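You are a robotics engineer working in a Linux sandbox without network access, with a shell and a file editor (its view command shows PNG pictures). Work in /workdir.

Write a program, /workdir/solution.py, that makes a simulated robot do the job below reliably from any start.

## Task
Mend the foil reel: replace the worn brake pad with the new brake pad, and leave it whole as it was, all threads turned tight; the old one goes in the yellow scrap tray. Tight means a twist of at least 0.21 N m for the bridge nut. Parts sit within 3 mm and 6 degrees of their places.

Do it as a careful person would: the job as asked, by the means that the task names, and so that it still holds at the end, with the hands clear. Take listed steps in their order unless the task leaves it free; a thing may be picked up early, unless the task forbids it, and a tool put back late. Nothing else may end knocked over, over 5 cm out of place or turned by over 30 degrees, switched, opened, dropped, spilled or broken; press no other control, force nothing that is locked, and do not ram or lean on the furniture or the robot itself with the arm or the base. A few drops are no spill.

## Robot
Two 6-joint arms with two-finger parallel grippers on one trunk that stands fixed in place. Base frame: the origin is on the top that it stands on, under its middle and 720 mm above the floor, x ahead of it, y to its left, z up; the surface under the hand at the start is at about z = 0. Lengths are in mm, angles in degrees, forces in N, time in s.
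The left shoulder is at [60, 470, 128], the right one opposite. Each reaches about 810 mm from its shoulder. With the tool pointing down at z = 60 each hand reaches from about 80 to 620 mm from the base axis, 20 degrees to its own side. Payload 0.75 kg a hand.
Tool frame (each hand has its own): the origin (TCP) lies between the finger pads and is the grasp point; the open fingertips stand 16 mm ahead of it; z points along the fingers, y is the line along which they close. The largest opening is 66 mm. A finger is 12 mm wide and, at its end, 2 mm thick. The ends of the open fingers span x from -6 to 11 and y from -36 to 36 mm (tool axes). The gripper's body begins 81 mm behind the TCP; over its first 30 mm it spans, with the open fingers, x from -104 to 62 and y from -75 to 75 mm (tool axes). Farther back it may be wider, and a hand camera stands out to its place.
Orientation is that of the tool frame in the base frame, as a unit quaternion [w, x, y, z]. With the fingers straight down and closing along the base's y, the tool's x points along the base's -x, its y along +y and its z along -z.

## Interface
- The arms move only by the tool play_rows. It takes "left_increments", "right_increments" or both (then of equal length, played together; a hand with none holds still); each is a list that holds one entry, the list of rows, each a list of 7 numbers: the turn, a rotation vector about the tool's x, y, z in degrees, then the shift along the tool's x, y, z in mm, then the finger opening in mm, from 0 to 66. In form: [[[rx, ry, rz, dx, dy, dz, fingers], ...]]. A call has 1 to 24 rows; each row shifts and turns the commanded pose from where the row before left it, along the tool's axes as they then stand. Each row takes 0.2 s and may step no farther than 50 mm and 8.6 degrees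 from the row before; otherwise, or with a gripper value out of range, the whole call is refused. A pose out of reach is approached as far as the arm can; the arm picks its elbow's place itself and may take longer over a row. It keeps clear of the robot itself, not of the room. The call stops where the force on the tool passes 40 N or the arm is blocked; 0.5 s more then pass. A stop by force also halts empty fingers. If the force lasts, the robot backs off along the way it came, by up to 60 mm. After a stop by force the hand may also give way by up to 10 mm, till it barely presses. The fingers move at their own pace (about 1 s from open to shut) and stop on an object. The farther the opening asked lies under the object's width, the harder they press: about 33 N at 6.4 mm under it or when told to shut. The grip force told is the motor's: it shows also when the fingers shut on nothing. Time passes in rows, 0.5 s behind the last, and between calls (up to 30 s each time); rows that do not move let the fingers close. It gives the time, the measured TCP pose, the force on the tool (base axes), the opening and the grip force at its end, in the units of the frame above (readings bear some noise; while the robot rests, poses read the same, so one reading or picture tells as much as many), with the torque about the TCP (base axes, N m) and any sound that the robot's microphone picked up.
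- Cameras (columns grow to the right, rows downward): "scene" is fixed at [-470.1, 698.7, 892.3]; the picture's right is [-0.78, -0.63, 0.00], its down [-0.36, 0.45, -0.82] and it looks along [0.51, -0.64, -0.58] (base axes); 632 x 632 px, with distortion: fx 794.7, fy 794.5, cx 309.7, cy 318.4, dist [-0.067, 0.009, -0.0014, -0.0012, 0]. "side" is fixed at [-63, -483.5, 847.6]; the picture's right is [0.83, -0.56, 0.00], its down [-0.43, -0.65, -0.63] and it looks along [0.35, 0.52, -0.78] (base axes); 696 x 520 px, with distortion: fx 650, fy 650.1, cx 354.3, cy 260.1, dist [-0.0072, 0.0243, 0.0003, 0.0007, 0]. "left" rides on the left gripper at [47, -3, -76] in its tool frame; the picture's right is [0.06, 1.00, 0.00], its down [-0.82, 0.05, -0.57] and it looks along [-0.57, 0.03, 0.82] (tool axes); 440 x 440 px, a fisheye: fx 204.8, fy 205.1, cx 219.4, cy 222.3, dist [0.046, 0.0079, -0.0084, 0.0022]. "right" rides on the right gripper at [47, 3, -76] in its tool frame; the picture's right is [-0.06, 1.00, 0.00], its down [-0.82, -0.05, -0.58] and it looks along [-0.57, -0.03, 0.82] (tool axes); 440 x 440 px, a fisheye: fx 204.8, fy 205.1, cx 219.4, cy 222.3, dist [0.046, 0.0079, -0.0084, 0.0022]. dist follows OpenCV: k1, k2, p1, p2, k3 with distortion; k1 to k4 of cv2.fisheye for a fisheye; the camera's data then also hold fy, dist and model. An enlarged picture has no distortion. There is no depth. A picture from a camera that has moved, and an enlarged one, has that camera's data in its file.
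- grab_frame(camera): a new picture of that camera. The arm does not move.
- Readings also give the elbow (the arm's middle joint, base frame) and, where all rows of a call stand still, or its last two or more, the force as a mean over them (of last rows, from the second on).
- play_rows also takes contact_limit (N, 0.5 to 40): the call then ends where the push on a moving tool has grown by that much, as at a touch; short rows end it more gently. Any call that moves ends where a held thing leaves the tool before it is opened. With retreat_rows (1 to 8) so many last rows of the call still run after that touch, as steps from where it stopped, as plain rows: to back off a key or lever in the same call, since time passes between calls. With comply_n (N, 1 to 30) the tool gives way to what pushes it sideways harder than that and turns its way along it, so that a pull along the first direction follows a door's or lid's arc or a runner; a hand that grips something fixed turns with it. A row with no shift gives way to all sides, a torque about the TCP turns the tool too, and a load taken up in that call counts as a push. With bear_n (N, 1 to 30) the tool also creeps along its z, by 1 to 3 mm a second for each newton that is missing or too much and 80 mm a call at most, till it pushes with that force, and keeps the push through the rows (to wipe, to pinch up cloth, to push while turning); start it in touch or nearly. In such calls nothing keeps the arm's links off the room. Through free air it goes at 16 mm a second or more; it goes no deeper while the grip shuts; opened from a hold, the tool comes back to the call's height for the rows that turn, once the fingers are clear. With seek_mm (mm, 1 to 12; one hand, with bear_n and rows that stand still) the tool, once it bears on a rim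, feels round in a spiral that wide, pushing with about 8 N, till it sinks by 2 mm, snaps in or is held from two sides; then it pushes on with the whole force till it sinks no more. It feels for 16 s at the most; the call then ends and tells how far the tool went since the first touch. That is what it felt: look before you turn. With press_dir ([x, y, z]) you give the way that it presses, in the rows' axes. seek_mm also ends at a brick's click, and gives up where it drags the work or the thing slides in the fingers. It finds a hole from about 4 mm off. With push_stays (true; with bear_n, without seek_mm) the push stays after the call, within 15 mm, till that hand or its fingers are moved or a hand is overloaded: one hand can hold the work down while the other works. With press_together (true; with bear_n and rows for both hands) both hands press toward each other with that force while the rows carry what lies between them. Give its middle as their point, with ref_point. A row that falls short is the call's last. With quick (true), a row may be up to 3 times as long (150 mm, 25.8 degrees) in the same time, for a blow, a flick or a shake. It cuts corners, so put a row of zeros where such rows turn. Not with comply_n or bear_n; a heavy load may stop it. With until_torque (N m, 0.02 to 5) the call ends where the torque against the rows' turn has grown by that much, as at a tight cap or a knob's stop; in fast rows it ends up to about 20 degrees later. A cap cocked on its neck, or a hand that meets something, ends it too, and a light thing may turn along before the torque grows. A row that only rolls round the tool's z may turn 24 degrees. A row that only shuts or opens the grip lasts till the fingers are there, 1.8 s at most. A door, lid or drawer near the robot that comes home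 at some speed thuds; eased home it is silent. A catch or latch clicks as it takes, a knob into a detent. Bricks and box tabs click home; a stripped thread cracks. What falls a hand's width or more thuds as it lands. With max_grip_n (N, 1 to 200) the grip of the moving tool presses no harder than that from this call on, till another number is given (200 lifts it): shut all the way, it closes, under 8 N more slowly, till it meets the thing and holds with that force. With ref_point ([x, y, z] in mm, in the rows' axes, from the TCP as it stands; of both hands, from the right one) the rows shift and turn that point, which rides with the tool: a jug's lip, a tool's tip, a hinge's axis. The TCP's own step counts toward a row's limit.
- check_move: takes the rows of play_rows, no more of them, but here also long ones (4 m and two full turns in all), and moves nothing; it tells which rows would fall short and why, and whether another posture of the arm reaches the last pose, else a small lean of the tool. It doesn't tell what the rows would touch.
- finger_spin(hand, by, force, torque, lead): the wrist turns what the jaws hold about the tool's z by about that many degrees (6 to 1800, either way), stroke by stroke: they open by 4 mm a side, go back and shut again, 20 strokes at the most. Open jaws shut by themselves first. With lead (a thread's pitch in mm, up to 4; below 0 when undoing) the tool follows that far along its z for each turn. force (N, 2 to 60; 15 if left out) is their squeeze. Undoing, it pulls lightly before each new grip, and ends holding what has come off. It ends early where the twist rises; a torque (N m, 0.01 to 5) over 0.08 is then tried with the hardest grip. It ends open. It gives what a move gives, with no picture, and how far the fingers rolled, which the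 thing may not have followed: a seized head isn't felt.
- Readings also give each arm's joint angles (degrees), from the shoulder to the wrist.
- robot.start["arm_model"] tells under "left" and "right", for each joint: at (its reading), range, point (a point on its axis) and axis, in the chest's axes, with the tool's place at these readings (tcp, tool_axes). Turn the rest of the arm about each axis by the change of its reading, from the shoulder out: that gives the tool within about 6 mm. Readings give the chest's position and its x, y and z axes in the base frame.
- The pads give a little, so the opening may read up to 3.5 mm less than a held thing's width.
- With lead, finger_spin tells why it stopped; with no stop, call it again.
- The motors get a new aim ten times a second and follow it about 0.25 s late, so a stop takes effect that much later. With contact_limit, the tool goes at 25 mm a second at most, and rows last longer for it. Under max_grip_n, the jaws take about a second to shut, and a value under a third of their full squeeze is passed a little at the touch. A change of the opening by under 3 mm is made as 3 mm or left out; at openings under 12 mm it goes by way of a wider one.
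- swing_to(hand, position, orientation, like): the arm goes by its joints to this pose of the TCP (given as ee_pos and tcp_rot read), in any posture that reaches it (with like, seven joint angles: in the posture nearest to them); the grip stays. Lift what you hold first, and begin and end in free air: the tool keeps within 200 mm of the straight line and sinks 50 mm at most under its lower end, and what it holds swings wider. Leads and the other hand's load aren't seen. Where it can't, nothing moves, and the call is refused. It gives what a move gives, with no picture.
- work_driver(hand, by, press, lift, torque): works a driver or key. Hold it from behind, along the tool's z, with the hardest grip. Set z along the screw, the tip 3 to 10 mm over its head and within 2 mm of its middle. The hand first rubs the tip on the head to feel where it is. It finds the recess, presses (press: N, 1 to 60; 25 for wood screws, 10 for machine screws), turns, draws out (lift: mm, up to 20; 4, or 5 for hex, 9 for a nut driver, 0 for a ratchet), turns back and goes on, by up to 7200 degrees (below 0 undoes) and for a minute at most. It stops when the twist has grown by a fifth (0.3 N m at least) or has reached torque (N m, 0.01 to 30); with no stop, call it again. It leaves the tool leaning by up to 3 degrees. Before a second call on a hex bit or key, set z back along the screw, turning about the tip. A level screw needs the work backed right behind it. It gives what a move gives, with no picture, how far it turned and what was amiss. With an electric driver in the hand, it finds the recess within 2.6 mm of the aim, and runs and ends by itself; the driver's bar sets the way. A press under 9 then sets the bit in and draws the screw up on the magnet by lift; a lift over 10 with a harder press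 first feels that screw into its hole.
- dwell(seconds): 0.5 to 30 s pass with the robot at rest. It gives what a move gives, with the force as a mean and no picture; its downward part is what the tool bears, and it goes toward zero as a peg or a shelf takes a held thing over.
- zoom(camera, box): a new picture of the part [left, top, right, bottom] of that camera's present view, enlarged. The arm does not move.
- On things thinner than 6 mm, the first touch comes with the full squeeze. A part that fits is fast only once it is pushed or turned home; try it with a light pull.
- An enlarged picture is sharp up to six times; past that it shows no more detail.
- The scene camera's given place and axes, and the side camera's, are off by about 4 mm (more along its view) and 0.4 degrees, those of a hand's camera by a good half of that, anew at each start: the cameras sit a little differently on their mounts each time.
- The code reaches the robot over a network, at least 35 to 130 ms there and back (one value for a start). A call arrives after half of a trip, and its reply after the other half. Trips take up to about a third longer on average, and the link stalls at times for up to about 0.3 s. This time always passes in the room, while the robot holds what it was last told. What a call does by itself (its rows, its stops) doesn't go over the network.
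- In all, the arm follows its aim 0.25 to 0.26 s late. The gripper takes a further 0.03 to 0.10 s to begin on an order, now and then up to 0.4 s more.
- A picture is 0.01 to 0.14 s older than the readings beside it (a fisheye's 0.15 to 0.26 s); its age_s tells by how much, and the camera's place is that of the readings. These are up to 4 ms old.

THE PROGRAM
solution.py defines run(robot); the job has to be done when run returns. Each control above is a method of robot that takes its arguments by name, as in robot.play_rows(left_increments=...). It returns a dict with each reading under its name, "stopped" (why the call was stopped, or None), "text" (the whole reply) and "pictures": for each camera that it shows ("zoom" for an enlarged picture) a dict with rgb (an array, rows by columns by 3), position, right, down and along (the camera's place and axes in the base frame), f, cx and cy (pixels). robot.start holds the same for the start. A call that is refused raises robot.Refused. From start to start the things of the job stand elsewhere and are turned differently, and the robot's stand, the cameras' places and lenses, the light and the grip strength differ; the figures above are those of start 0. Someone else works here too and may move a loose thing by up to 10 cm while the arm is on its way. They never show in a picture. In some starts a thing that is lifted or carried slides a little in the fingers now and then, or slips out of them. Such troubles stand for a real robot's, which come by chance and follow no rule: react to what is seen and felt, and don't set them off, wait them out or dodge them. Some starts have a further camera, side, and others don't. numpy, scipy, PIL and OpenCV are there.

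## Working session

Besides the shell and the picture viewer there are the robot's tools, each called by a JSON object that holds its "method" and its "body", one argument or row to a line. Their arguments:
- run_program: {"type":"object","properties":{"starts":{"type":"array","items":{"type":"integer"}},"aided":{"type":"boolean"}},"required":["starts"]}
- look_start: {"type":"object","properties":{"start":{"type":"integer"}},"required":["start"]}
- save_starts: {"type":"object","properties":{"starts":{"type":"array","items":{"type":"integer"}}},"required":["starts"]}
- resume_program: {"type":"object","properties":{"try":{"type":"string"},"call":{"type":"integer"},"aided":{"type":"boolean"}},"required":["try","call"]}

Start 0 reads:
time_s: 0.0
left_ee_pos: [277.1, 83.6, 288.1]
left_tcp_rot: [-0.005, 0.002, 1.0, 0.009]
left_force: [0.4, -0.1, -0.1]
left_ft_torque: [0.02, 0.0, -0.01]
left_opening: 66.0
left_gripper_force: 0.0
left_joint angles: [60.6, 21.6, 0.0, 48.4, 0.1, 111.3, 60.4]
left_elbow: [141.1, 325.9, 384.8]
right_ee_pos: [306.0, -177.0, 288.9]
right_tcp_rot: [-0.007, -0.003, 1.0, -0.007]
right_force: [0.6, 0.5, 0.4]
right_ft_torque: [-0.01, 0.0, 0.03]
right_opening: 66.0
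right_gripper_force: 0.0
right_joint angles: [49.9, 6.8, 0.0, 69.7, 0.1, 104.6, 49.6]
right_elbow: [121.2, -397.0, 419.0]
chest position: [-0.0, 0.1, 128.0]
chest axes: [[1.0, 0.0004, 0.0], [-0.0004, 1.0, 0.0], [0.0, 0.0, 1.0]]
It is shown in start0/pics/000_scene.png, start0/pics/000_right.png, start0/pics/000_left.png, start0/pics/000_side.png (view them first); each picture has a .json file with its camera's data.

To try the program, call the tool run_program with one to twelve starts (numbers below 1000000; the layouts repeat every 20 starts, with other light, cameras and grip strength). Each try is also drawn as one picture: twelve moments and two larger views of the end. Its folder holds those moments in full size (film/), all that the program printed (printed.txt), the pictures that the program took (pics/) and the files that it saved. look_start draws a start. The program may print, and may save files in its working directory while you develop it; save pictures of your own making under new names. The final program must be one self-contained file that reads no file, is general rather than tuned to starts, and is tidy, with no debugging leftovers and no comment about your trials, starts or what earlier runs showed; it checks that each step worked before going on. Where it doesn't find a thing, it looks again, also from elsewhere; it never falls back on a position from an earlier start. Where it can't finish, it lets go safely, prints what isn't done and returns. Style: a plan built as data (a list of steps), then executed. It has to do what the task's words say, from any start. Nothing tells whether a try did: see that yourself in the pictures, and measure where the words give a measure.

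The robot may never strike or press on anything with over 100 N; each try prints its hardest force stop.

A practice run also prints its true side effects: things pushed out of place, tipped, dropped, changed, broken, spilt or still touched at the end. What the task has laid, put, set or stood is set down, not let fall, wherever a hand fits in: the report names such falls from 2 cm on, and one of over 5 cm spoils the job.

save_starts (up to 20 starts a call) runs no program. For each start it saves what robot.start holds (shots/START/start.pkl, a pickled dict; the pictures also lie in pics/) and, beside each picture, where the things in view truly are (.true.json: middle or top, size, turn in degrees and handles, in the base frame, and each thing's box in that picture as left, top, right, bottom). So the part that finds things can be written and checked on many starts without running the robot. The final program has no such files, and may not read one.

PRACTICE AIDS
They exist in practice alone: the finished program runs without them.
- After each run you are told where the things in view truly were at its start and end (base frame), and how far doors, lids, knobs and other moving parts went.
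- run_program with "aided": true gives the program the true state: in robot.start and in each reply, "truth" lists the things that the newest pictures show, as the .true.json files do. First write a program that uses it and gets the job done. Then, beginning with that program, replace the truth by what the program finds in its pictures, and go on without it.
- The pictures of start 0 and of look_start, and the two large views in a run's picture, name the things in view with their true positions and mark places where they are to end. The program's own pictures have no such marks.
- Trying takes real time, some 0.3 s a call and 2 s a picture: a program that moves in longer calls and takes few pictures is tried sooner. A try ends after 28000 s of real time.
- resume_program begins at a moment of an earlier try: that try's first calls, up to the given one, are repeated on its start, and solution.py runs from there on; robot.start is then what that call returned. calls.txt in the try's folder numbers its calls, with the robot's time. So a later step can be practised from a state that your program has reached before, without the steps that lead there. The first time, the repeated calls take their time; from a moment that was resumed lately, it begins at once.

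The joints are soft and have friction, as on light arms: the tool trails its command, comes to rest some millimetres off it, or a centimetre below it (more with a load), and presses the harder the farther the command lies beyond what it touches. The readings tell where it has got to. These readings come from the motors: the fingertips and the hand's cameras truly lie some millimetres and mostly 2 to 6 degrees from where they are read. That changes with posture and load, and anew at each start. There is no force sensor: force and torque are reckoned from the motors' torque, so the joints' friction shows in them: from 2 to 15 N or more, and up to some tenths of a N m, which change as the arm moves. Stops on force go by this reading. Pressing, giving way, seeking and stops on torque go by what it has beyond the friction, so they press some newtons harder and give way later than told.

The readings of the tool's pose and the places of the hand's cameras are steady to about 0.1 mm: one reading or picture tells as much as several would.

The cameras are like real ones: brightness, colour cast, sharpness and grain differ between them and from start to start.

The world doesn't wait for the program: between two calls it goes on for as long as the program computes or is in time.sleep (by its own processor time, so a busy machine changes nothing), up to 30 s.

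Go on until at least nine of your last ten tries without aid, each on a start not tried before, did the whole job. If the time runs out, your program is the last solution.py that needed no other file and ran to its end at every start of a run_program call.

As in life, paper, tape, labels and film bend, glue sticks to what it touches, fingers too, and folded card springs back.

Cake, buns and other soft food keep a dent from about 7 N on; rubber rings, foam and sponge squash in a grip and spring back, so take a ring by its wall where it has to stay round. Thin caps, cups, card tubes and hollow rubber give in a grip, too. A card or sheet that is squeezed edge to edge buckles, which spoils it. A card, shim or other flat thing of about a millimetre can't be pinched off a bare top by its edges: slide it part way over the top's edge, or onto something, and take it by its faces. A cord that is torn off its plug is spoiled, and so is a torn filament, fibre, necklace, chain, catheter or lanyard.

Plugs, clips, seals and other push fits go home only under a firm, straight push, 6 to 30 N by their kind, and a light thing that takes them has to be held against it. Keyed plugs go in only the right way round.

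```bash
cd /workdir; ls -laR . | head -50; cat start0/pics/*.json; nproc; python3 -c "import cv2,scipy,numpy,sys;print(cv2.__version__,scipy.__version__,numpy.__version__,sys.version)"; pip list 2>/dev/null
```

```text
.:
total 16
drwxr-xr-x  4 agent agent 4096 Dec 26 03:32 .
drwxr-xr-x 22 root  root  4096 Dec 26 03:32 ..
drwxr-xr-x  2 agent agent 4096 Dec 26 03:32 pics
drwxr-xr-x  3 agent agent 4096 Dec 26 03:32 start0

./pics:
total 8
drwxr-xr-x 2 agent agent 4096 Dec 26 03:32 .
drwxr-xr-x 4 agent agent 4096 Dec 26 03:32 ..

./start0:
total 12
drwxr-xr-x 3 agent agent 4096 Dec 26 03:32 .
drwxr-xr-x 4 agent agent 4096 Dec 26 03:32 ..
drwxr-xr-x 2 agent agent 4096 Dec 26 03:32 pics

./start0/pics:
total 1480
drwxr-xr-x 2 agent agent   4096 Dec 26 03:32 .
drwxr-xr-x 3 agent agent   4096 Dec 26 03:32 ..
-rw-r--r-- 1 agent agent    269 Jan  1  1970 000_left.json
-rw-r--r-- 1 agent agent 277206 Jan  1  1970 000_left.png
-rw-r--r-- 1 agent agent    270 Jan  1  1970 000_right.json
-rw-r--r-- 1 agent agent 242284 Jan  1  1970 000_right.png
-rw-r--r-- 1 agent agent    275 Jan  1  1970 000_scene.json
-rw-r--r-- 1 agent agent 481619 Jan  1  1970 000_scene.png
-rw-r--r-- 1 agent agent    274 Jan  1  1970 000_side.json
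-rw-r--r-- 1 agent agent 481919 Jan  1  1970 000_side.png
{"position": [231.2, 79.4, 363.9], "right": [-0.0572, 0.9981, 0.0204], "down": [0.8232, 0.0355, 0.5665], "along": [0.5648, 0.0492, -0.8237], "f": 204.8, "cx": 219.4, "cy": 222.3, "fy": 205.1, "dist": [0.046, 0.0079, -0.0084, 0.0022], "model": "fisheye", "age_s": 0.226}{"position": [260.0, -173.8, 365.1], "right": [0.054, 0.9984, -0.0144], "down": [0.8247, -0.0365, 0.5644], "along": [0.563, -0.0424, -0.8253], "f": 204.8, "cx": 219.4, "cy": 222.3, "fy": 205.1, "dist": [0.046, 0.0079, -0.0084, 0.0022], "model": "fisheye", "age_s": 0.24}{"position": [-470.1, 698.7, 892.3], "right": [-0.7776, -0.6288, 0.0], "down": [-0.3623, 0.4481, -0.8173], "along": [0.5139, -0.6355, -0.5762], "f": 794.7, "cx": 309.7, "cy": 318.4, "fy": 794.5, "dist": [-0.067, 0.009, -0.0014, -0.0012, 0], "model": "radial", "age_s": 0.085}{"position": [-63.0, -483.5, 847.6], "right": [0.8313, -0.5558, 0.0], "down": [-0.4314, -0.6452, -0.6306], "along": [0.3505, 0.5242, -0.7761], "f": 650.0, "cx": 354.3, "cy": 260.1, "fy": 650.1, "dist": [-0.0072, 0.0243, 0.0003, 0.0007, 0], "model": "radial", "age_s": 0.062}2
4.12.0 1.16.1 2.3.5 3.13.15 (main, Aug  5 2026, 12:25:43) [GCC 15.3.0]
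```

View /workdir/start0/pics/000_scene.png

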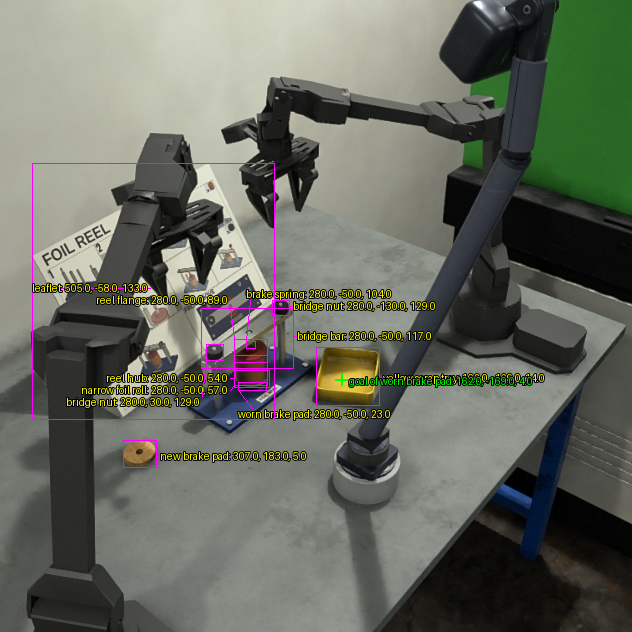

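View /workdir/start0/pics/000_side.png

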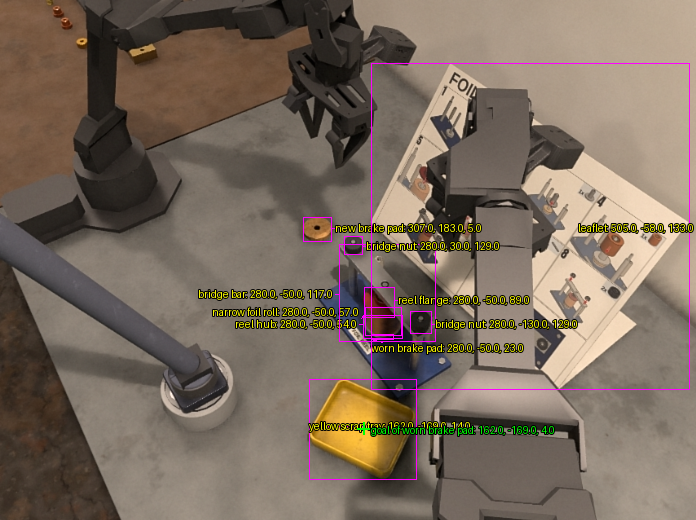

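View /workdir/start0/pics/000_left.png

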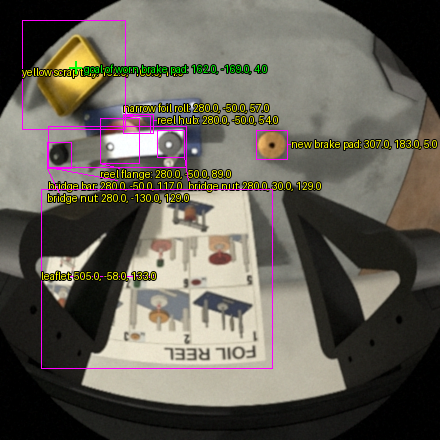

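View /workdir/start0/pics/000_right.png

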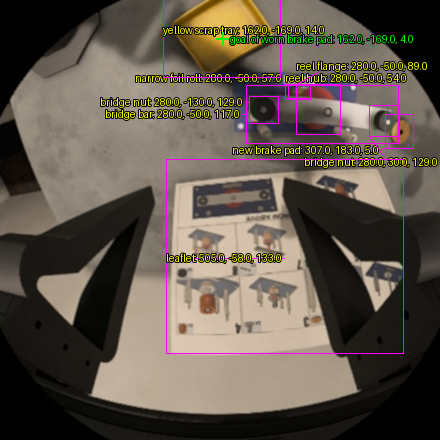

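{"method": "save_starts", "body": {
  "starts": [0,1,2,3,4,5,6,7,8,9,10,11,12,13,14,15,16,17,18,19]
}}

```text
shots/0: start.pkl, pics/000_scene.true.json, pics/000_right.true.json, pics/000_left.true.json, pics/000_side.true.json
shots/1: start.pkl, pics/000_scene.true.json, pics/000_right.true.json, pics/000_left.true.json, pics/000_side.true.json
shots/2: start.pkl, pics/000_scene.true.json, pics/000_right.true.json, pics/000_left.true.json, pics/000_side.true.json
shots/3: start.pkl, pics/000_scene.true.json, pics/000_right.true.json, pics/000_left.true.json, pics/000_side.true.json
shots/4: start.pkl, pics/000_scene.true.json, pics/000_right.true.json, pics/000_left.true.json, pics/000_side.true.json
shots/5: start.pkl, pics/000_scene.true.json, pics/000_right.true.json, pics/000_left.true.json, pics/000_side.true.json
shots/6: start.pkl, pics/000_scene.true.json, pics/000_right.true.json, pics/000_left.true.json, pics/000_side.true.json
shots/7: start.pkl, pics/000_scene.true.json, pics/000_right.true.json, pics/000_left.true.json, pics/000_side.true.json
shots/8: start.pkl, pics/000_scene.true.json, pics/000_right.true.json, pics/000_left.true.json, pics/000_side.true.json
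shots/9: start.pkl, pics/000_scene.true.json, pics/000_right.true.json, pics/000_left.true.json, pics/000_side.true.json
shots/10: start.pkl, pics/000_scene.true.json, pics/000_right.true.json, pics/000_left.true.json, pics/000_side.true.json
shots/11: start.pkl, pics/000_scene.true.json, pics/000_right.true.json, pics/000_left.true.json, pics/000_side.true.json
shots/12: start.pkl, pics/000_scene.true.json, pics/000_right.true.json, pics/000_left.true.json, pics/000_side.true.json
shots/13: start.pkl, pics/000_scene.true.json, pics/000_right.true.json, pics/000_left.true.json, pics/000_side.true.json
shots/14: start.pkl, pics/000_scene.true.json, pics/000_right.true.json, pics/000_left.true.json, pics/000_side.true.json
shots/15: start.pkl, pics/000_scene.true.json, pics/000_right.true.json, pics/000_left.true.json, pics/000_side.true.json
shots/16: start.pkl, pics/000_scene.true.json, pics/000_right.true.json, pics/000_left.true.json, pics/000_side.true.json
shots/17: start.pkl, pics/000_scene.true.json, pics/000_right.true.json, pics/000_left.true.json, pics/000_side.true.json
shots/18: start.pkl, pics/000_scene.true.json, pics/000_right.true.json, pics/000_left.true.json, pics/000_side.true.json
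shots/19: start.pkl, pics/000_scene.true.json, pics/000_right.true.json, pics/000_left.true.json, pics/000_side.true.json
```

```bash
cd /workdir; ls shots/0 shots/0/pics; cat shots/0/pics/000_scene.true.json; python3 -c "
import pickle
d=pickle.load(open('shots/0/start.pkl','rb'))
for k,v in d.items():
    if k=='pictures':
        for c,p in v.items():
            print(c,{kk:(vv if kk!='rgb' else vv.shape) for kk,vv in p.items()})
    else: print(k,':',v)
"
```

```text
shots/0:
pics
start.pkl

shots/0/pics:
000_left.json
000_left.png
000_left.true.json
000_right.json
000_right.png
000_right.true.json
000_scene.json
000_scene.png
000_scene.true.json
000_side.json
000_side.png
000_side.true.json
{"time_s": 0.0, "things": [{"name": "new brake pad", "centre": [307.0, 183.0, 5.0], "size": [50.0, 50.0, 9.0], "yaw": 70.0, "tilt": 0, "foot_top_z": [0.0, 9.0], "box": [123, 440, 156, 467]}, {"name": "reel hub", "centre": [280.0, -50.0, 54.0], "size": [58.0, 58.0, 53.0], "yaw": -90.0, "tilt": 0, "foot_top_z": [27.0, 80.0], "box": [234, 370, 269, 387]}, {"name": "narrow foil roll", "centre": [280.0, -50.0, 57.0], "size": [54.0, 54.0, 50.0], "yaw": -90.0, "tilt": 0, "foot_top_z": [32.0, 82.0], "box": [234, 355, 267, 385]}, {"name": "reel flange", "centre": [280.0, -50.0, 89.0], "size": [58.0, 58.0, 14.0], "yaw": -90.0, "tilt": 0, "foot_top_z": [82.0, 96.0], "box": [234, 339, 267, 362]}, {"name": "brake spring", "centre": [280.0, -50.0, 104.0], "size": [19.0, 19.0, 15.0], "yaw": -90.0, "tilt": 0, "foot_top_z": [96.0, 111.0], "box": [246, 341, 255, 348]}, {"name": "bridge bar", "centre": [280.0, -50.0, 117.0], "size": [190.0, 30.0, 10.0], "yaw": -90.0, "tilt": 0, "foot_top_z": [112.0, 122.0], "box": [201, 308, 293, 368]}, {"name": "bridge nut", "centre": [280.0, 30.0, 129.0], "size":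 [28.0, 28.0, 13.0], "yaw": -90.0, "tilt": 0, "foot_top_z": [122.0, 135.0], "box": [206, 344, 223, 360]}, {"name": "bridge nut", "centre": [280.0, -130.0, 129.0], "size": [28.0, 28.0, 13.0], "yaw": -90.0, "tilt": 0, "foot_top_z": [122.0, 135.0], "box": [272, 300, 289, 315]}, {"name": "worn brake pad", "centre": [280.0, -50.0, 23.0], "size": [50.0, 50.0, 9.0], "yaw": -90.0, "tilt": 0, "foot_top_z": [18.0, 27.0], "box": [238, 382, 266, 390]}, {"name": "yellow scrap tray", "top": [162.0, -169.0, 4.0], "size": [112.0, 92.0], "yaw": -60.0}, {"name": "leaflet", "centre": [505.0, -58.0, 133.0], "size": [420.0, 193.0, 265.0], "yaw": -86.0, "tilt": 0, "foot_top_z": [0.0, 265.0], "box": [32, 163, 274, 419]}, {"name": "yellow scrap tray", "centre": [162.0, -169.0, 14.0], "size": [120.0, 100.0, 28.0], "yaw": -60.0, "tilt": 0, "foot_top_z": [0.0, 28.0], "box": [316, 347, 379, 405]}]}stopped : None
text : time_s: 0.0
left_ee_pos: [277.1, 83.6, 288.1]
left_tcp_rot: [-0.005, 0.002, 1.0, 0.009]
left_force: [0.4, -0.1, -0.1]
left_ft_torque: [0.02, 0.0, -0.01]
left_opening: 66.0
left_gripper_force: 0.0
left_joint angles: [60.6, 21.6, 0.0, 48.4, 0.1, 111.3, 60.4]
left_elbow: [141.1, 325.9, 384.8]
right_ee_pos: [306.0, -177.0, 288.9]
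right_tcp_rot: [-0.007, -0.003, 1.0, -0.007]
right_force: [0.6, 0.5, 0.4]
right_ft_torque: [-0.01, 0.0, 0.03]
right_opening: 66.0
right_gripper_force: 0.0
right_joint angles: [49.9, 6.8, 0.0, 69.7, 0.1, 104.6, 49.6]
right_elbow: [121.2, -397.0, 419.0]
chest position: [-0.0, 0.1, 128.0]
chest axes: [[1.0, 0.0004, 0.0], [-0.0004, 1.0, 0.0], [0.0, 0.0, 1.0]]
time_s : 0.0
left_ee_pos : [277.1, 83.6, 288.1]
left_tcp_rot : [-0.005, 0.002, 1.0, 0.009]
left_force : [0.4, -0.1, -0.1]
left_ft_torque : [0.02, 0.0, -0.01]
left_opening : 66.0
left_gripper_force : 0.0
left_joint angles : [60.6, 21.6, 0.0, 48.4, 0.1, 111.3, 60.4]
left_elbow : [141.1, 325.9, 384.8]
right_ee_pos : [306.0, -177.0, 288.9]
right_tcp_rot : [-0.007, -0.003, 1.0, -0.007]
right_force : [0.6, 0.5, 0.4]
right_ft_torque : [-0.01, 0.0, 0.03]
right_opening : 66.0
right_gripper_force : 0.0
right_joint angles : [49.9, 6.8, 0.0, 69.7, 0.1, 104.6, 49.6]
right_elbow : [121.2, -397.0, 419.0]
chest position : [-0.0, 0.1, 128.0]
chest axes : [[1.0, 0.0004, 0.0], [-0.0004, 1.0, 0.0], [0.0, 0.0, 1.0]]
scene {'position': array([-470.1,  698.7,  892.3]), 'right': array([-0.7776, -0.6288,  0.    ]), 'down': array([-0.3623,  0.4481, -0.8173]), 'along': array([ 0.5139, -0.6355, -0.5762]), 'f': 794.7, 'cx': 309.7, 'cy': 318.4, 'fy': 794.5, 'dist': array([-0.067 ,  0.009 , -0.0014, -0.0012,  0.    ]), 'model': 'radial', 'age_s': 0.085, 'rgb': (632, 632, 3)}
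right {'position': array([ 260. , -173.8,  365.1]), 'right': array([ 0.054 ,  0.9984, -0.0144]), 'down': array([ 0.8247, -0.0365,  0.5644]), 'along': array([ 0.563 , -0.0424, -0.8253]), 'f': 204.8, 'cx': 219.4, 'cy': 222.3, 'fy': 205.1, 'dist': array([ 0.046 ,  0.0079, -0.0084,  0.0022]), 'model': 'fisheye', 'age_s': 0.24, 'rgb': (440, 440, 3)}
left {'position': array([231.2,  79.4, 363.9]), 'right': array([-0.0572,  0.9981,  0.0204]), 'down': array([0.8232, 0.0355, 0.5665]), 'along': array([ 0.5648,  0.0492, -0.8237]), 'f': 204.8, 'cx': 219.4, 'cy': 222.3, 'fy': 205.1, 'dist': array([ 0.046 ,  0.0079, -0.0084,  0.0022]), 'model': 'fisheye', 'age_s': 0.226, 'rgb': (440, 440, 3)}
side {'position': array([ -63. , -483.5,  847.6]), 'right': array([ 0.8313, -0.5558,  0.    ]), 'down': array([-0.4314, -0.6452, -0.6306]), 'along': array([ 0.3505,  0.5242, -0.7761]), 'f': 650.0, 'cx': 354.3, 'cy': 260.1, 'fy': 650.1, 'dist': array([-0.0072,  0.0243,  0.0003,  0.0007,  0.    ]), 'model': 'radial', 'age_s': 0.062, 'rgb': (520, 696, 3)}
arm_model : {'left': {'at': [60.65, 21.58, 0.0, 48.41, 0.06, 111.27, 60.42], 'range': [[-175.0, 175.0], [-104.0, 70.0], [0.0, 0.0], [2.0, 178.0], [-175.0, 175.0], [-105.0, 126.0], [-175.0, 175.0]], 'point': [[60.0, 470.0, -48.0], [60.0, 470.0, 0.0], [60.0, 470.0, 0.0], [141.2, 325.5, 257.1], [233.4, 161.7, 325.5], [279.4, 79.8, 359.8], [278.2, 81.8, 255.0]], 'axis': [[0.0, 0.0, -1.0], [0.8716, 0.4902, 0.0], [0.0, 0.0, 0.0], [0.8716, 0.4902, 0.0], [-0.4606, 0.819, -0.3422], [0.8718, 0.4899, -0.0009], [0.0116, -0.0187, 0.9998]], 'slides': [False, False, False, False, False, False, False], 'tcp': [277.2, 83.6, 160.1], 'tool_axes': [[-0.9999, 0.0035, 0.0108], [0.0037, 0.9998, 0.0187], [-0.0108, 0.0187, -0.9998]]}, 'right': {'at': [49.94, 6.85, 0.0, 69.7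, 0.09, 104.62, 49.63], 'range': [[-175.0, 175.0], [-104.0, 70.0], [0.0, 0.0], [2.0, 178.0], [-175.0, 175.0], [-105.0, 126.0], [-175.0, 175.0]], 'point': [[60.0, -470.0, -48.0], [60.0, -470.0, 0.0], [60.0, -470.0, 0.0], [121.1, -397.4, 290.8], [246.3, -248.5, 337.3], [308.9, -174.1, 360.6], [307.4, -175.6, 255.9]], 'axis': [[0.0, 0.0, 1.0], [-0.7653, 0.6436, 0.0], [0.0, 0.0, 0.0], [-0.7653, 0.6436, 0.0], [0.626, 0.7443, 0.2327], [-0.7656, 0.6434, 0.0015], [-0.0142, -0.0146, -0.9998]], 'slides': [False, False, False, False, False, False, False], 'tcp': [306.1, -177.0, 160.9], 'tool_axes': [[-0.9999, -0.0048, 0.0135], [-0.005, 0.9999, -0.0146], [-0.0134, -0.0146, -0.9998]]}}
```

```bash
cd /workdir; cat > lay.py <<'E'
import json,pickle,glob,numpy as np
for s in range(20):
    d=pickle.load(open(f'shots/{s}/start.pkl','rb'))
    th={}
    for f in glob.glob(f'shots/{s}/pics/*.true.json'):
        for t in json.load(open(f))['things']:
            if 'centre' in t: th[(t['name'],tuple(t['centre']))]=t
    print('---',s,list(d['pictures']),d['left_ee_pos'],d['right_ee_pos'],d['chest position'],d['chest axes'][0], d['pictures']['scene']['position'],d['pictures']['scene']['rgb'].shape,d['pictures']['left']['rgb'].shape,d['pictures']['left']['f'])
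    for k,t in sorted(th.items()):
        print('   ',t['name'],t['centre'],t['size'],t['yaw'],t['tilt'],t['foot_top_z'], {k:v for k,v in t.items() if k not in('name','centre','size','yaw','tilt','foot_top_z','box')} or '')
E
python3 lay.py
```

```text
--- 0 ['scene', 'right', 'left', 'side'] [277.1, 83.6, 288.1] [306.0, -177.0, 288.9] [-0.0, 0.1, 128.0] [1.0, 0.0004, 0.0] [-470.1  698.7  892.3] (632, 632, 3) (440, 440, 3) 204.8
    brake spring [280.0, -50.0, 104.0] [19.0, 19.0, 15.0] -90.0 0 [96.0, 111.0] 
    bridge bar [280.0, -50.0, 117.0] [190.0, 30.0, 10.0] -90.0 0 [112.0, 122.0] 
    bridge nut [280.0, -130.0, 129.0] [28.0, 28.0, 13.0] -90.0 0 [122.0, 135.0] 
    bridge nut [280.0, 30.0, 129.0] [28.0, 28.0, 13.0] -90.0 0 [122.0, 135.0] 
    leaflet [505.0, -58.0, 133.0] [420.0, 193.0, 265.0] -86.0 0 [0.0, 265.0] 
    narrow foil roll [280.0, -50.0, 57.0] [54.0, 54.0, 50.0] -90.0 0 [32.0, 82.0] 
    new brake pad [307.0, 183.0, 5.0] [50.0, 50.0, 9.0] 70.0 0 [0.0, 9.0] 
    reel flange [280.0, -50.0, 89.0] [58.0, 58.0, 14.0] -90.0 0 [82.0, 96.0] 
    reel hub [280.0, -50.0, 54.0] [58.0, 58.0, 53.0] -90.0 0 [27.0, 80.0] 
    worn brake pad [280.0, -50.0, 23.0] [50.0, 50.0, 9.0] -90.0 0 [18.0, 27.0] 
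    yellow scrap tray [162.0, -169.0, 14.0] [120.0, 100.0, 28.0] -60.0 0 [0.0, 28.0] 
--- 1 ['scene', 'right', 'left', 'side'] [315.3, 276.5, 289.9] [300.2, -470.5, 323.9] [-0.1, -0.1, 128.0] [1.0, 0.0, 0.0] [-257.7 -472.9  931.2] (632, 632, 3) (440, 440, 3) 204.8
    bridge bar [180.0, 50.0, 117.0] [190.0, 30.0, 10.0] -90.0 0 [112.0, 122.0] 
    bridge nut [180.0, -30.0, 129.0] [28.0, 28.0, 13.0] -90.0 0 [122.0, 135.0] 
    bridge nut [180.0, 130.0, 129.0] [28.0, 28.0, 13.0] -90.0 0 [122.0, 135.0] 
    leaflet [367.0, 10.0, 133.0] [420.0, 193.0, 265.0] -96.0 0 [0.0, 265.0] 
    narrow foil roll [180.0, 50.0, 57.0] [54.0, 54.0, 50.0] -90.0 0 [32.0, 82.0] 
    new brake pad [183.0, 218.0, 5.0] [50.0, 50.0, 9.0] -61.0 0 [0.0, 9.0] 
    reel flange [180.0, 50.0, 89.0] [58.0, 58.0, 14.0] -90.0 0 [82.0, 96.0] 
    reel hub [180.0, 50.0, 54.0] [58.0, 58.0, 53.0] -90.0 0 [27.0, 80.0] 
    worn brake pad [180.0, 50.0, 23.0] [50.0, 50.0, 9.0] -90.0 0 [18.0, 27.0] 
    yellow scrap tray [148.0, -190.0, 14.0] [120.0, 100.0, 28.0] -98.0 0 [0.0, 28.0] 
--- 2 ['scene', 'right', 'left', 'side'] [302.6, 182.8, 289.2] [275.7, -84.4, 288.5] [0.1, 0.0, 128.0] [1.0, 0.0, 0.0] [-115.7  439.7  849.2] (632, 632, 3) (440, 440, 3) 204.8
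    brake spring [130.0, 0.0, 104.0] [19.0, 19.0, 15.0] -90.0 0 [96.0, 111.0] 
    bridge bar [130.0, 0.0, 117.0] [190.0, 30.0, 10.0] -90.0 0 [112.0, 122.0] 
    bridge nut [130.0, -80.0, 129.0] [28.0, 28.0, 13.0] -90.0 0 [122.0, 135.0] 
    bridge nut [130.0, 80.0, 129.0] [28.0, 28.0, 13.0] -90.0 0 [122.0, 135.0] 
    leaflet [397.0, -55.0, 133.0] [420.0, 193.0, 265.0] -90.0 0 [0.0, 265.0] 
    narrow foil roll [130.0, 0.0, 57.0] [54.0, 54.0, 50.0] -90.0 0 [32.0, 82.0] 
    new brake pad [170.0, 214.0, 5.0] [50.0, 50.0, 9.0] 61.0 0 [0.0, 9.0] 
    reel flange [130.0, 0.0, 89.0] [58.0, 58.0, 14.0] -90.0 0 [82.0, 96.0] 
    reel hub [130.0, 0.0, 54.0] [58.0, 58.0, 53.0] -90.0 0 [27.0, 80.0] 
    worn brake pad [130.0, 0.0, 23.0] [50.0, 50.0, 9.0] -90.0 0 [18.0, 27.0] 
    yellow scrap tray [122.0, -198.0, 14.0] [120.0, 100.0, 28.0] -162.0 0 [0.0, 28.0] 
--- 3 ['scene', 'right', 'left', 'side'] [307.0, 176.6, 289.6] [280.2, -66.3, 288.1] [-0.0, -0.1, 128.2] [1.0, 0.0, 0.0] [-275.5 -351.5  880.7] (632, 632, 3) (440, 440, 3) 204.8
    bridge bar [280.0, 50.0, 117.0] [190.0, 30.0, 10.0] -90.0 0 [112.0, 122.0] 
    bridge nut [280.0, -30.0, 129.0] [28.0, 28.0, 13.0] -90.0 0 [122.0, 135.0] 
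    bridge nut [280.0, 130.0, 129.0] [28.0, 28.0, 13.0] -90.0 0 [122.0, 135.0] 
    leaflet [494.0, 121.0, 133.0] [420.0, 193.0, 265.0] -101.0 0 [0.0, 265.0] 
    narrow foil roll [280.0, 50.0, 57.0] [54.0, 54.0, 50.0] -90.0 0 [32.0, 82.0] 
    new brake pad [143.0, 225.0, 5.0] [50.0, 50.0, 9.0] 41.0 0 [0.0, 9.0] 
    reel flange [280.0, 50.0, 89.0] [58.0, 58.0, 14.0] -90.0 0 [82.0, 96.0] 
    reel hub [280.0, 50.0, 54.0] [58.0, 58.0, 53.0] -90.0 0 [27.0, 80.0] 
    worn brake pad [280.0, 50.0, 23.0] [50.0, 50.0, 9.0] -90.0 0 [18.0, 27.0] 
    yellow scrap tray [332.0, -201.0, 14.0] [120.0, 100.0, 28.0] -104.0 0 [0.0, 28.0] 
--- 4 ['scene', 'right', 'left', 'side'] [312.2, 165.9, 288.5] [274.5, -87.4, 288.3] [-0.1, -0.0, 128.0] [1.0, 0.0004, 0.0] [-275.3  457.4  700.6] (632, 632, 3) (440, 440, 3) 204.8
    brake spring [280.0, 50.0, 104.0] [19.0, 19.0, 15.0] -90.0 0 [96.0, 111.0] 
    bridge bar [280.0, 50.0, 117.0] [190.0, 30.0, 10.0] -90.0 0 [112.0, 122.0] 
    bridge nut [280.0, -30.0, 129.0] [28.0, 28.0, 13.0] -90.0 0 [122.0, 135.0] 
    bridge nut [280.0, 130.0, 129.0] [28.0, 28.0, 13.0] -90.0 0 [122.0, 135.0] 
    leaflet [568.0, -89.0, 133.0] [420.0, 193.0, 265.0] -87.0 0 [0.0, 265.0] 
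    narrow foil roll [280.0, 50.0, 57.0] [54.0, 54.0, 50.0] -90.0 0 [32.0, 82.0] 
    new brake pad [164.0, 114.0, 5.0] [50.0, 50.0, 9.0] 102.0 0 [0.0, 9.0] 
    reel flange [280.0, 50.0, 89.0] [58.0, 58.0, 14.0] -90.0 0 [82.0, 96.0] 
    reel hub [280.0, 50.0, 54.0] [58.0, 58.0, 53.0] -90.0 0 [27.0, 80.0] 
    worn brake pad [280.0, 50.0, 23.0] [50.0, 50.0, 9.0] -90.0 0 [18.0, 27.0] 
    yellow scrap tray [323.0, -156.0, 14.0] [120.0, 100.0, 28.0] -74.0 0 [0.0, 28.0] 
--- 5 ['scene', 'right', 'left', 'side'] [284.9, 211.1, 289.3] [278.1, -75.3, 287.8] [0.1, 0.0, 127.9] [1.0, 0.0, 0.0] [-271.1  514.5  660. ] (632, 632, 3) (440, 440, 3) 204.8
    brake spring [280.0, 50.0, 104.0] [19.0, 19.0, 15.0] -90.0 0 [96.0, 111.0] 
    bridge bar [280.0, 50.0, 117.0] [190.0, 30.0, 10.0] -90.0 0 [112.0, 122.0] 
    bridge nut [280.0, -30.0, 129.0] [28.0, 28.0, 13.0] -90.0 0 [122.0, 135.0] 
    bridge nut [280.0, 130.0, 129.0] [28.0, 28.0, 13.0] -90.0 0 [122.0, 135.0] 
    leaflet [459.0, 51.0, 133.0] [420.0, 193.0, 265.0] -80.0 0 [0.0, 265.0] 
    narrow foil roll [280.0, 50.0, 57.0] [54.0, 54.0, 50.0] -90.0 0 [32.0, 82.0] 
    new brake pad [173.0, 129.0, 5.0] [50.0, 50.0, 9.0] 156.0 0 [0.0, 9.0] 
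    reel flange [280.0, 50.0, 89.0] [58.0, 58.0, 14.0] -90.0 0 [82.0, 96.0] 
    reel hub [280.0, 50.0, 54.0] [58.0, 58.0, 53.0] -90.0 0 [27.0, 80.0] 
    worn brake pad [280.0, 50.0, 23.0] [50.0, 50.0, 9.0] -90.0 0 [18.0, 27.0] 
    yellow scrap tray [147.0, -102.0, 14.0] [120.0, 100.0, 28.0] -92.0 0 [0.0, 28.0] 
--- 6 ['scene', 'right', 'left', 'side'] [318.9, 153.0, 288.6] [264.8, -113.3, 289.1] [-0.2, -0.1, 127.8] [1.0, 0.0, 0.0] [-592.6  632.1  835.4] (632, 632, 3) (440, 440, 3) 204.8
    brake spring [230.0, 0.0, 104.0] [19.0, 19.0, 15.0] -90.0 0 [96.0, 111.0] 
    bridge bar [230.0, 0.0, 117.0] [190.0, 30.0, 10.0] -90.0 0 [112.0, 122.0] 
    bridge nut [230.0, -80.0, 129.0] [28.0, 28.0, 13.0] -90.0 0 [122.0, 135.0] 
    bridge nut [230.0, 80.0, 129.0] [28.0, 28.0, 13.0] -90.0 0 [122.0, 135.0] 
    leaflet [420.0, 75.0, 133.0] [420.0, 193.0, 265.0] -80.0 0 [0.0, 265.0] 
    narrow foil roll [230.0, 0.0, 57.0] [54.0, 54.0, 50.0] -90.0 0 [32.0, 82.0] 
    new brake pad [230.0, 193.0, 5.0] [50.0, 50.0, 9.0] 107.0 0 [0.0, 9.0] 
    reel flange [230.0, 0.0, 89.0] [58.0, 58.0, 14.0] -90.0 0 [82.0, 96.0] 
    reel hub [230.0, 0.0, 54.0] [58.0, 58.0, 53.0] -90.0 0 [27.0, 80.0] 
    worn brake pad [230.0, 0.0, 23.0] [50.0, 50.0, 9.0] -90.0 0 [18.0, 27.0] 
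    yellow scrap tray [123.0, -226.0, 14.0] [120.0, 100.0, 28.0] -109.0 0 [0.0, 28.0] 
--- 7 ['scene', 'right', 'left', 'side'] [271.3, 228.3, 332.9] [280.9, -64.6, 287.7] [0.1, 0.0, 128.1] [1.0, 0.0, 0.0] [-204.7  527.1  690.4] (632, 632, 3) (440, 440, 3) 204.8
    brake spring [180.0, 50.0, 104.0] [19.0, 19.0, 15.0] -90.0 0 [96.0, 111.0] 
    bridge bar [180.0, 50.0, 117.0] [190.0, 30.0, 10.0] -90.0 0 [112.0, 122.0] 
    bridge nut [180.0, -30.0, 129.0] [28.0, 28.0, 13.0] -90.0 0 [122.0, 135.0] 
    bridge nut [180.0, 130.0, 129.0] [28.0, 28.0, 13.0] -90.0 0 [122.0, 135.0] 
    leaflet [438.0, -7.0, 133.0] [420.0, 193.0, 265.0] -89.0 0 [0.0, 265.0] 
    narrow foil roll [180.0, 50.0, 57.0] [54.0, 54.0, 50.0] -90.0 0 [32.0, 82.0] 
    new brake pad [262.0, 179.0, 5.0] [50.0, 50.0, 9.0] -129.0 0 [0.0, 9.0] 
    reel flange [180.0, 50.0, 89.0] [58.0, 58.0, 14.0] -90.0 0 [82.0, 96.0] 
    reel hub [180.0, 50.0, 54.0] [58.0, 58.0, 53.0] -90.0 0 [27.0, 80.0] 
    worn brake pad [180.0, 50.0, 23.0] [50.0, 50.0, 9.0] -90.0 0 [18.0, 27.0] 
    yellow scrap tray [123.0, -201.0, 14.0] [120.0, 100.0, 28.0] -68.0 0 [0.0, 28.0] 
--- 8 ['scene', 'right', 'left', 'side'] [396.1, 471.2, 283.7] [296.1, -193.5, 289.5] [0.1, 0.0, 128.0] [1.0, 0.0, 0.0] [-322.6 -531.9  763. ] (632, 632, 3) (440, 440, 3) 204.8
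    brake spring [180.0, -50.0, 104.0] [19.0, 19.0, 15.0] -90.0 0 [96.0, 111.0] 
    bridge bar [180.0, -50.0, 117.0] [190.0, 30.0, 10.0] -90.0 0 [112.0, 122.0] 
    bridge nut [180.0, -130.0, 129.0] [28.0, 28.0, 13.0] -90.0 0 [122.0, 135.0] 
    bridge nut [180.0, 30.0, 129.0] [28.0, 28.0, 13.0] -90.0 0 [122.0, 135.0] 
    leaflet [397.0, -76.0, 133.0] [420.0, 193.0, 265.0] -89.0 0 [0.0, 265.0] 
    narrow foil roll [180.0, -50.0, 57.0] [54.0, 54.0, 50.0] -90.0 0 [32.0, 82.0] 
    new brake pad [189.0, 117.0, 5.0] [50.0, 50.0, 9.0] 22.0 0 [0.0, 9.0] 
    reel flange [180.0, -50.0, 89.0] [58.0, 58.0, 14.0] -90.0 0 [82.0, 96.0] 
    reel hub [180.0, -50.0, 54.0] [58.0, 58.0, 53.0] -90.0 0 [27.0, 80.0] 
    worn brake pad [180.0, -50.0, 23.0] [50.0, 50.0, 9.0] -90.0 0 [18.0, 27.0] 
    yellow scrap tray [132.0, -276.0, 14.0] [120.0, 100.0, 28.0] -96.0 0 [0.0, 28.0] 
--- 9 ['scene', 'right', 'left', 'side'] [311.6, 168.1, 288.5] [269.7, -102.1, 288.4] [-0.1, -0.0, 128.0] [1.0, 0.0004, 0.0] [-297.6  471.6  729. ] (632, 632, 3) (440, 440, 3) 204.8
    brake spring [230.0, 0.0, 104.0] [19.0, 19.0, 15.0] -90.0 0 [96.0, 111.0] 
    bridge bar [230.0, 0.0, 117.0] [190.0, 30.0, 10.0] -90.0 0 [112.0, 122.0] 
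    bridge nut [230.0, -80.0, 129.0] [28.0, 28.0, 13.0] -90.0 0 [122.0, 135.0] 
    bridge nut [230.0, 80.0, 129.0] [28.0, 28.0, 13.0] -90.0 0 [122.0, 135.0] 
    leaflet [449.0, 23.0, 133.0] [420.0, 193.0, 265.0] -77.0 0 [0.0, 265.0] 
    narrow foil roll [230.0, 0.0, 57.0] [54.0, 54.0, 50.0] -90.0 0 [32.0, 82.0] 
    new brake pad [144.0, 216.0, 5.0] [50.0, 50.0, 9.0] -30.0 0 [0.0, 9.0] 
    reel flange [230.0, 0.0, 89.0] [58.0, 58.0, 14.0] -90.0 0 [82.0, 96.0] 
    reel hub [230.0, 0.0, 54.0] [58.0, 58.0, 53.0] -90.0 0 [27.0, 80.0] 
    worn brake pad [230.0, 0.0, 23.0] [50.0, 50.0, 9.0] -90.0 0 [18.0, 27.0] 
    yellow scrap tray [96.0, -181.0, 14.0] [120.0, 100.0, 28.0] -65.0 0 [0.0, 28.0] 
--- 10 ['scene', 'right', 'left', 'side'] [276.5, 85.6, 288.1] [301.3, -183.8, 289.3] [0.1, 0.1, 127.9] [1.0, 0.0, 0.0] [-259.3  585.8  656.5] (632, 632, 3) (440, 440, 3) 204.8
    brake spring [180.0, -50.0, 104.0] [19.0, 19.0, 15.0] -90.0 0 [96.0, 111.0] 
    bridge bar [180.0, -50.0, 117.0] [190.0, 30.0, 10.0] -90.0 0 [112.0, 122.0] 
    bridge nut [180.0, -130.0, 129.0] [28.0, 28.0, 13.0] -90.0 0 [122.0, 135.0] 
    bridge nut [180.0, 30.0, 129.0] [28.0, 28.0, 13.0] -90.0 0 [122.0, 135.0] 
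    leaflet [422.0, -143.0, 133.0] [420.0, 193.0, 265.0] -83.0 0 [0.0, 265.0] 
    narrow foil roll [180.0, -50.0, 57.0] [54.0, 54.0, 50.0] -90.0 0 [32.0, 82.0] 
    new brake pad [371.0, 192.0, 5.0] [50.0, 50.0, 9.0] 148.0 0 [0.0, 9.0] 
    reel flange [180.0, -50.0, 89.0] [58.0, 58.0, 14.0] -90.0 0 [82.0, 96.0] 
    reel hub [180.0, -50.0, 54.0] [58.0, 58.0, 53.0] -90.0 0 [27.0, 80.0] 
    worn brake pad [180.0, -50.0, 23.0] [50.0, 50.0, 9.0] -90.0 0 [18.0, 27.0] 
    yellow scrap tray [85.0, -253.0, 14.0] [120.0, 100.0, 28.0] -80.0 0 [0.0, 28.0] 
--- 11 ['scene', 'right', 'left', 'side'] [310.7, 280.4, 290.1] [282.9, -54.4, 288.1] [-0.0, -0.1, 128.0] [1.0, 0.0, 0.0] [-178.5  385.5  900.6] (632, 632, 3) (440, 440, 3) 204.8
    bridge bar [230.0, 50.0, 117.0] [190.0, 30.0, 10.0] -90.0 0 [112.0, 122.0] 
    bridge nut [230.0, -30.0, 129.0] [28.0, 28.0, 13.0] -90.0 0 [122.0, 135.0] 
    bridge nut [230.0, 130.0, 129.0] [28.0, 28.0, 13.0] -90.0 0 [122.0, 135.0] 
    leaflet [505.0, -46.0, 133.0] [420.0, 193.0, 265.0] -92.0 0 [0.0, 265.0] 
    narrow foil roll [230.0, 50.0, 57.0] [54.0, 54.0, 50.0] -90.0 0 [32.0, 82.0] 
    new brake pad [425.0, 246.0, 5.0] [50.0, 50.0, 9.0] 99.0 0 [0.0, 9.0] 
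    reel flange [230.0, 50.0, 89.0] [58.0, 58.0, 14.0] -90.0 0 [82.0, 96.0] 
    reel hub [230.0, 50.0, 54.0] [58.0, 58.0, 53.0] -90.0 0 [27.0, 80.0] 
    yellow scrap tray [147.0, -157.0, 14.0] [120.0, 100.0, 28.0] -122.0 0 [0.0, 28.0] 
--- 12 ['scene', 'right', 'left', 'side'] [265.7, 116.2, 315.1] [276.4, -80.9, 287.8] [0.1, -0.1, 128.0] [1.0, 0.0, 0.0] [121.7 474.1 821.3] (632, 632, 3) (440, 440, 3) 204.8
    bridge bar [380.0, 50.0, 117.0] [190.0, 30.0, 10.0] -90.0 0 [112.0, 122.0] 
    bridge nut [380.0, -30.0, 129.0] [28.0, 28.0, 13.0] -90.0 0 [122.0, 135.0] 
    bridge nut [380.0, 130.0, 129.0] [28.0, 28.0, 13.0] -90.0 0 [122.0, 135.0] 
    leaflet [656.0, 53.0, 133.0] [420.0, 193.0, 265.0] -87.0 0 [0.0, 265.0] 
    narrow foil roll [380.0, 50.0, 57.0] [54.0, 54.0, 50.0] -90.0 0 [32.0, 82.0] 
    new brake pad [509.0, 40.0, 5.0] [50.0, 50.0, 9.0] 89.0 0 [0.0, 9.0] 
    reel flange [380.0, 50.0, 89.0] [58.0, 58.0, 14.0] -90.0 0 [82.0, 96.0] 
    reel hub [380.0, 50.0, 54.0] [58.0, 58.0, 53.0] -90.0 0 [27.0, 80.0] 
    worn brake pad [380.0, 50.0, 23.0] [50.0, 50.0, 9.0] -90.0 0 [18.0, 27.0] 
    yellow scrap tray [346.0, -208.0, 14.0] [120.0, 100.0, 28.0] -53.0 0 [0.0, 28.0] 
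--- 13 ['scene', 'right', 'left', 'side'] [305.8, 286.5, 290.4] [300.1, -470.1, 323.9] [0.1, -0.0, 127.9] [1.0, 0.0, 0.0] [-199.5  403.   895.2] (632, 632, 3) (440, 440, 3) 204.8
    bridge bar [180.0, 50.0, 117.0] [190.0, 30.0, 10.0] -90.0 0 [112.0, 122.0] 
    bridge nut [180.0, -30.0, 129.0] [28.0, 28.0, 13.0] -90.0 0 [122.0, 135.0] 
    bridge nut [180.0, 130.0, 129.0] [28.0, 28.0, 13.0] -90.0 0 [122.0, 135.0] 
    leaflet [431.0, -54.0, 133.0] [420.0, 193.0, 265.0] -97.0 0 [0.0, 265.0] 
    narrow foil roll [180.0, 50.0, 57.0] [54.0, 54.0, 50.0] -90.0 0 [32.0, 82.0] 
    new brake pad [163.0, 259.0, 5.0] [50.0, 50.0, 9.0] -61.0 0 [0.0, 9.0] 
    reel flange [180.0, 50.0, 89.0] [58.0, 58.0, 14.0] -90.0 0 [82.0, 96.0] 
    reel hub [180.0, 50.0, 54.0] [58.0, 58.0, 53.0] -90.0 0 [27.0, 80.0] 
    worn brake pad [180.0, 50.0, 23.0] [50.0, 50.0, 9.0] -90.0 0 [18.0, 27.0] 
--- 14 ['scene', 'right', 'left', 'side'] [279.5, 74.1, 288.1] [282.5, -212.8, 289.7] [0.1, -0.1, 127.9] [1.0, 0.0004, 0.0] [-223.1  519.7  613.4] (632, 632, 3) (440, 440, 3) 204.8
    brake spring [180.0, 0.0, 104.0] [19.0, 19.0, 15.0] -90.0 0 [96.0, 111.0] 
    bridge bar [180.0, 0.0, 117.0] [190.0, 30.0, 10.0] -90.0 0 [112.0, 122.0] 
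    bridge nut [180.0, -80.0, 129.0] [28.0, 28.0, 13.0] -90.0 0 [122.0, 135.0] 
    bridge nut [180.0, 80.0, 129.0] [28.0, 28.0, 13.0] -90.0 0 [122.0, 135.0] 
    leaflet [441.0, -3.0, 133.0] [420.0, 193.0, 265.0] -90.0 0 [0.0, 265.0] 
    narrow foil roll [180.0, 0.0, 57.0] [54.0, 54.0, 50.0] -90.0 0 [32.0, 82.0] 
    new brake pad [291.0, -18.0, 5.0] [50.0, 50.0, 9.0] 24.0 0 [0.0, 9.0] 
    reel flange [180.0, 0.0, 89.0] [58.0, 58.0, 14.0] -90.0 0 [82.0, 96.0] 
    reel hub [180.0, 0.0, 54.0] [58.0, 58.0, 53.0] -90.0 0 [27.0, 80.0] 
    worn brake pad [180.0, 0.0, 23.0] [50.0, 50.0, 9.0] -90.0 0 [18.0, 27.0] 
    yellow scrap tray [240.0, -247.0, 14.0] [120.0, 100.0, 28.0] -111.0 0 [0.0, 28.0] 
--- 15 ['scene', 'right', 'left', 'side'] [302.6, 383.5, 290.7] [300.3, -469.7, 323.9] [0.1, -0.2, 127.9] [1.0, 0.0, 0.0] [-517.1  350.4  879.5] (632, 632, 3) (440, 440, 3) 204.8
    brake spring [130.0, 50.0, 104.0] [19.0, 19.0, 15.0] -90.0 0 [96.0, 111.0] 
    bridge bar [130.0, 50.0, 117.0] [190.0, 30.0, 10.0] -90.0 0 [112.0, 122.0] 
    bridge nut [130.0, -30.0, 129.0] [28.0, 28.0, 13.0] -90.0 0 [122.0, 135.0] 
    bridge nut [130.0, 130.0, 129.0] [28.0, 28.0, 13.0] -90.0 0 [122.0, 135.0] 
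    leaflet [361.0, 33.0, 133.0] [420.0, 193.0, 265.0] -77.0 0 [0.0, 265.0] 
    narrow foil roll [130.0, 50.0, 57.0] [54.0, 54.0, 50.0] -90.0 0 [32.0, 82.0] 
    new brake pad [39.0, 197.0, 5.0] [50.0, 50.0, 9.0] -27.0 0 [0.0, 9.0] 
    reel flange [130.0, 50.0, 89.0] [58.0, 58.0, 14.0] -90.0 0 [82.0, 96.0] 
    reel hub [130.0, 50.0, 54.0] [58.0, 58.0, 53.0] -90.0 0 [27.0, 80.0] 
    worn brake pad [130.0, 50.0, 23.0] [50.0, 50.0, 9.0] -90.0 0 [18.0, 27.0] 
--- 16 ['scene', 'right', 'left', 'side'] [346.5, 326.1, 289.8] [300.2, -470.5, 323.8] [-0.0, -0.0, 128.0] [1.0, 0.0, 0.0] [-296.8  454.5  848. ] (632, 632, 3) (440, 440, 3) 204.8
    bridge bar [180.0, 50.0, 117.0] [190.0, 30.0, 10.0] -90.0 0 [112.0, 122.0] 
    bridge nut [180.0, -30.0, 129.0] [28.0, 28.0, 13.0] -90.0 0 [122.0, 135.0] 
    bridge nut [180.0, 130.0, 129.0] [28.0, 28.0, 13.0] -90.0 0 [122.0, 135.0] 
    leaflet [410.0, 82.0, 133.0] [420.0, 193.0, 265.0] -83.0 0 [0.0, 265.0] 
    narrow foil roll [180.0, 50.0, 57.0] [54.0, 54.0, 50.0] -90.0 0 [32.0, 82.0] 
    new brake pad [194.0, 254.0, 5.0] [50.0, 50.0, 9.0] -7.0 0 [0.0, 9.0] 
    reel flange [180.0, 50.0, 89.0] [58.0, 58.0, 14.0] -90.0 0 [82.0, 96.0] 
    reel hub [180.0, 50.0, 54.0] [58.0, 58.0, 53.0] -90.0 0 [27.0, 80.0] 
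    worn brake pad [180.0, 50.0, 23.0] [50.0, 50.0, 9.0] -90.0 0 [18.0, 27.0] 
--- 17 ['scene', 'right', 'left', 'side'] [396.3, 471.8, 283.2] [345.6, -299.8, 290.2] [-0.2, 0.1, 127.9] [1.0, 0.0, 0.0] [-160.5 -490.9  942.9] (632, 632, 3) (440, 440, 3) 204.8
    bridge bar [180.0, -50.0, 117.0] [190.0, 30.0, 10.0] -90.0 0 [112.0, 122.0] 
    bridge nut [180.0, -130.0, 129.0] [28.0, 28.0, 13.0] -90.0 0 [122.0, 135.0] 
    bridge nut [180.0, 30.0, 129.0] [28.0, 28.0, 13.0] -90.0 0 [122.0, 135.0] 
    leaflet [416.0, -134.0, 133.0] [420.0, 193.0, 265.0] -74.0 0 [0.0, 265.0] 
    narrow foil roll [180.0, -50.0, 57.0] [54.0, 54.0, 50.0] -90.0 0 [32.0, 82.0] 
    new brake pad [191.0, 138.0, 5.0] [50.0, 50.0, 9.0] -93.0 0 [0.0, 9.0] 
    reel flange [180.0, -50.0, 89.0] [58.0, 58.0, 14.0] -90.0 0 [82.0, 96.0] 
    reel hub [180.0, -50.0, 54.0] [58.0, 58.0, 53.0] -90.0 0 [27.0, 80.0] 
    worn brake pad [180.0, -50.0, 23.0] [50.0, 50.0, 9.0] -90.0 0 [18.0, 27.0] 
    yellow scrap tray [63.0, -271.0, 14.0] [120.0, 100.0, 28.0] -50.0 0 [0.0, 28.0] 
--- 18 ['scene', 'right', 'left', 'side'] [262.5, 121.8, 288.8] [308.1, -173.2, 289.6] [-0.2, -0.0, 127.8] [1.0, 0.0004, 0.0] [-311.2 -515.4  754.9] (632, 632, 3) (440, 440, 3) 204.8
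    brake spring [180.0, 0.0, 104.0] [19.0, 19.0, 15.0] -90.0 0 [96.0, 111.0] 
    bridge bar [180.0, 0.0, 117.0] [190.0, 30.0, 10.0] -90.0 0 [112.0, 122.0] 
    bridge nut [180.0, -80.0, 129.0] [28.0, 28.0, 13.0] -90.0 0 [122.0, 135.0] 
    bridge nut [180.0, 80.0, 129.0] [28.0, 28.0, 13.0] -90.0 0 [122.0, 135.0] 
    leaflet [428.0, 41.0, 133.0] [420.0, 193.0, 265.0] -89.0 0 [0.0, 265.0] 
    narrow foil roll [180.0, 0.0, 57.0] [54.0, 54.0, 50.0] -90.0 0 [32.0, 82.0] 
    new brake pad [282.0, -5.0, 5.0] [50.0, 50.0, 9.0] 79.0 0 [0.0, 9.0] 
    reel flange [180.0, 0.0, 89.0] [58.0, 58.0, 14.0] -90.0 0 [82.0, 96.0] 
    reel hub [180.0, 0.0, 54.0] [58.0, 58.0, 53.0] -90.0 0 [27.0, 80.0] 
    worn brake pad [180.0, 0.0, 23.0] [50.0, 50.0, 9.0] -90.0 0 [18.0, 27.0] 
    yellow scrap tray [44.0, -140.0, 14.0] [120.0, 100.0, 28.0] -108.0 0 [0.0, 28.0] 
--- 19 ['scene', 'right', 'left', 'side'] [290.0, 203.5, 289.4] [272.2, -93.6, 288.7] [-0.0, 0.0, 128.0] [1.0, 0.0, 0.0] [-727.1  623.2  808. ] (632, 632, 3) (440, 440, 3) 204.8
    brake spring [130.0, 0.0, 104.0] [19.0, 19.0, 15.0] -90.0 0 [96.0, 111.0] 
    bridge bar [130.0, 0.0, 117.0] [190.0, 30.0, 10.0] -90.0 0 [112.0, 122.0] 
    bridge nut [130.0, -80.0, 129.0] [28.0, 28.0, 13.0] -90.0 0 [122.0, 135.0] 
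    bridge nut [130.0, 80.0, 129.0] [28.0, 28.0, 13.0] -90.0 0 [122.0, 135.0] 
    leaflet [335.0, -86.0, 133.0] [420.0, 193.0, 265.0] -83.0 0 [0.0, 265.0] 
    narrow foil roll [130.0, 0.0, 57.0] [54.0, 54.0, 50.0] -90.0 0 [32.0, 82.0] 
    new brake pad [172.0, 193.0, 5.0] [50.0, 50.0, 9.0] -96.0 0 [0.0, 9.0] 
    reel flange [130.0, 0.0, 89.0] [58.0, 58.0, 14.0] -90.0 0 [82.0, 96.0] 
    reel hub [130.0, 0.0, 54.0] [58.0, 58.0, 53.0] -90.0 0 [27.0, 80.0] 
    worn brake pad [130.0, 0.0, 23.0] [50.0, 50.0, 9.0] -90.0 0 [18.0, 27.0] 
    yellow scrap tray [49.0, -178.0, 14.0] [120.0, 100.0, 28.0] -101.0 0 [0.0, 28.0] 
```

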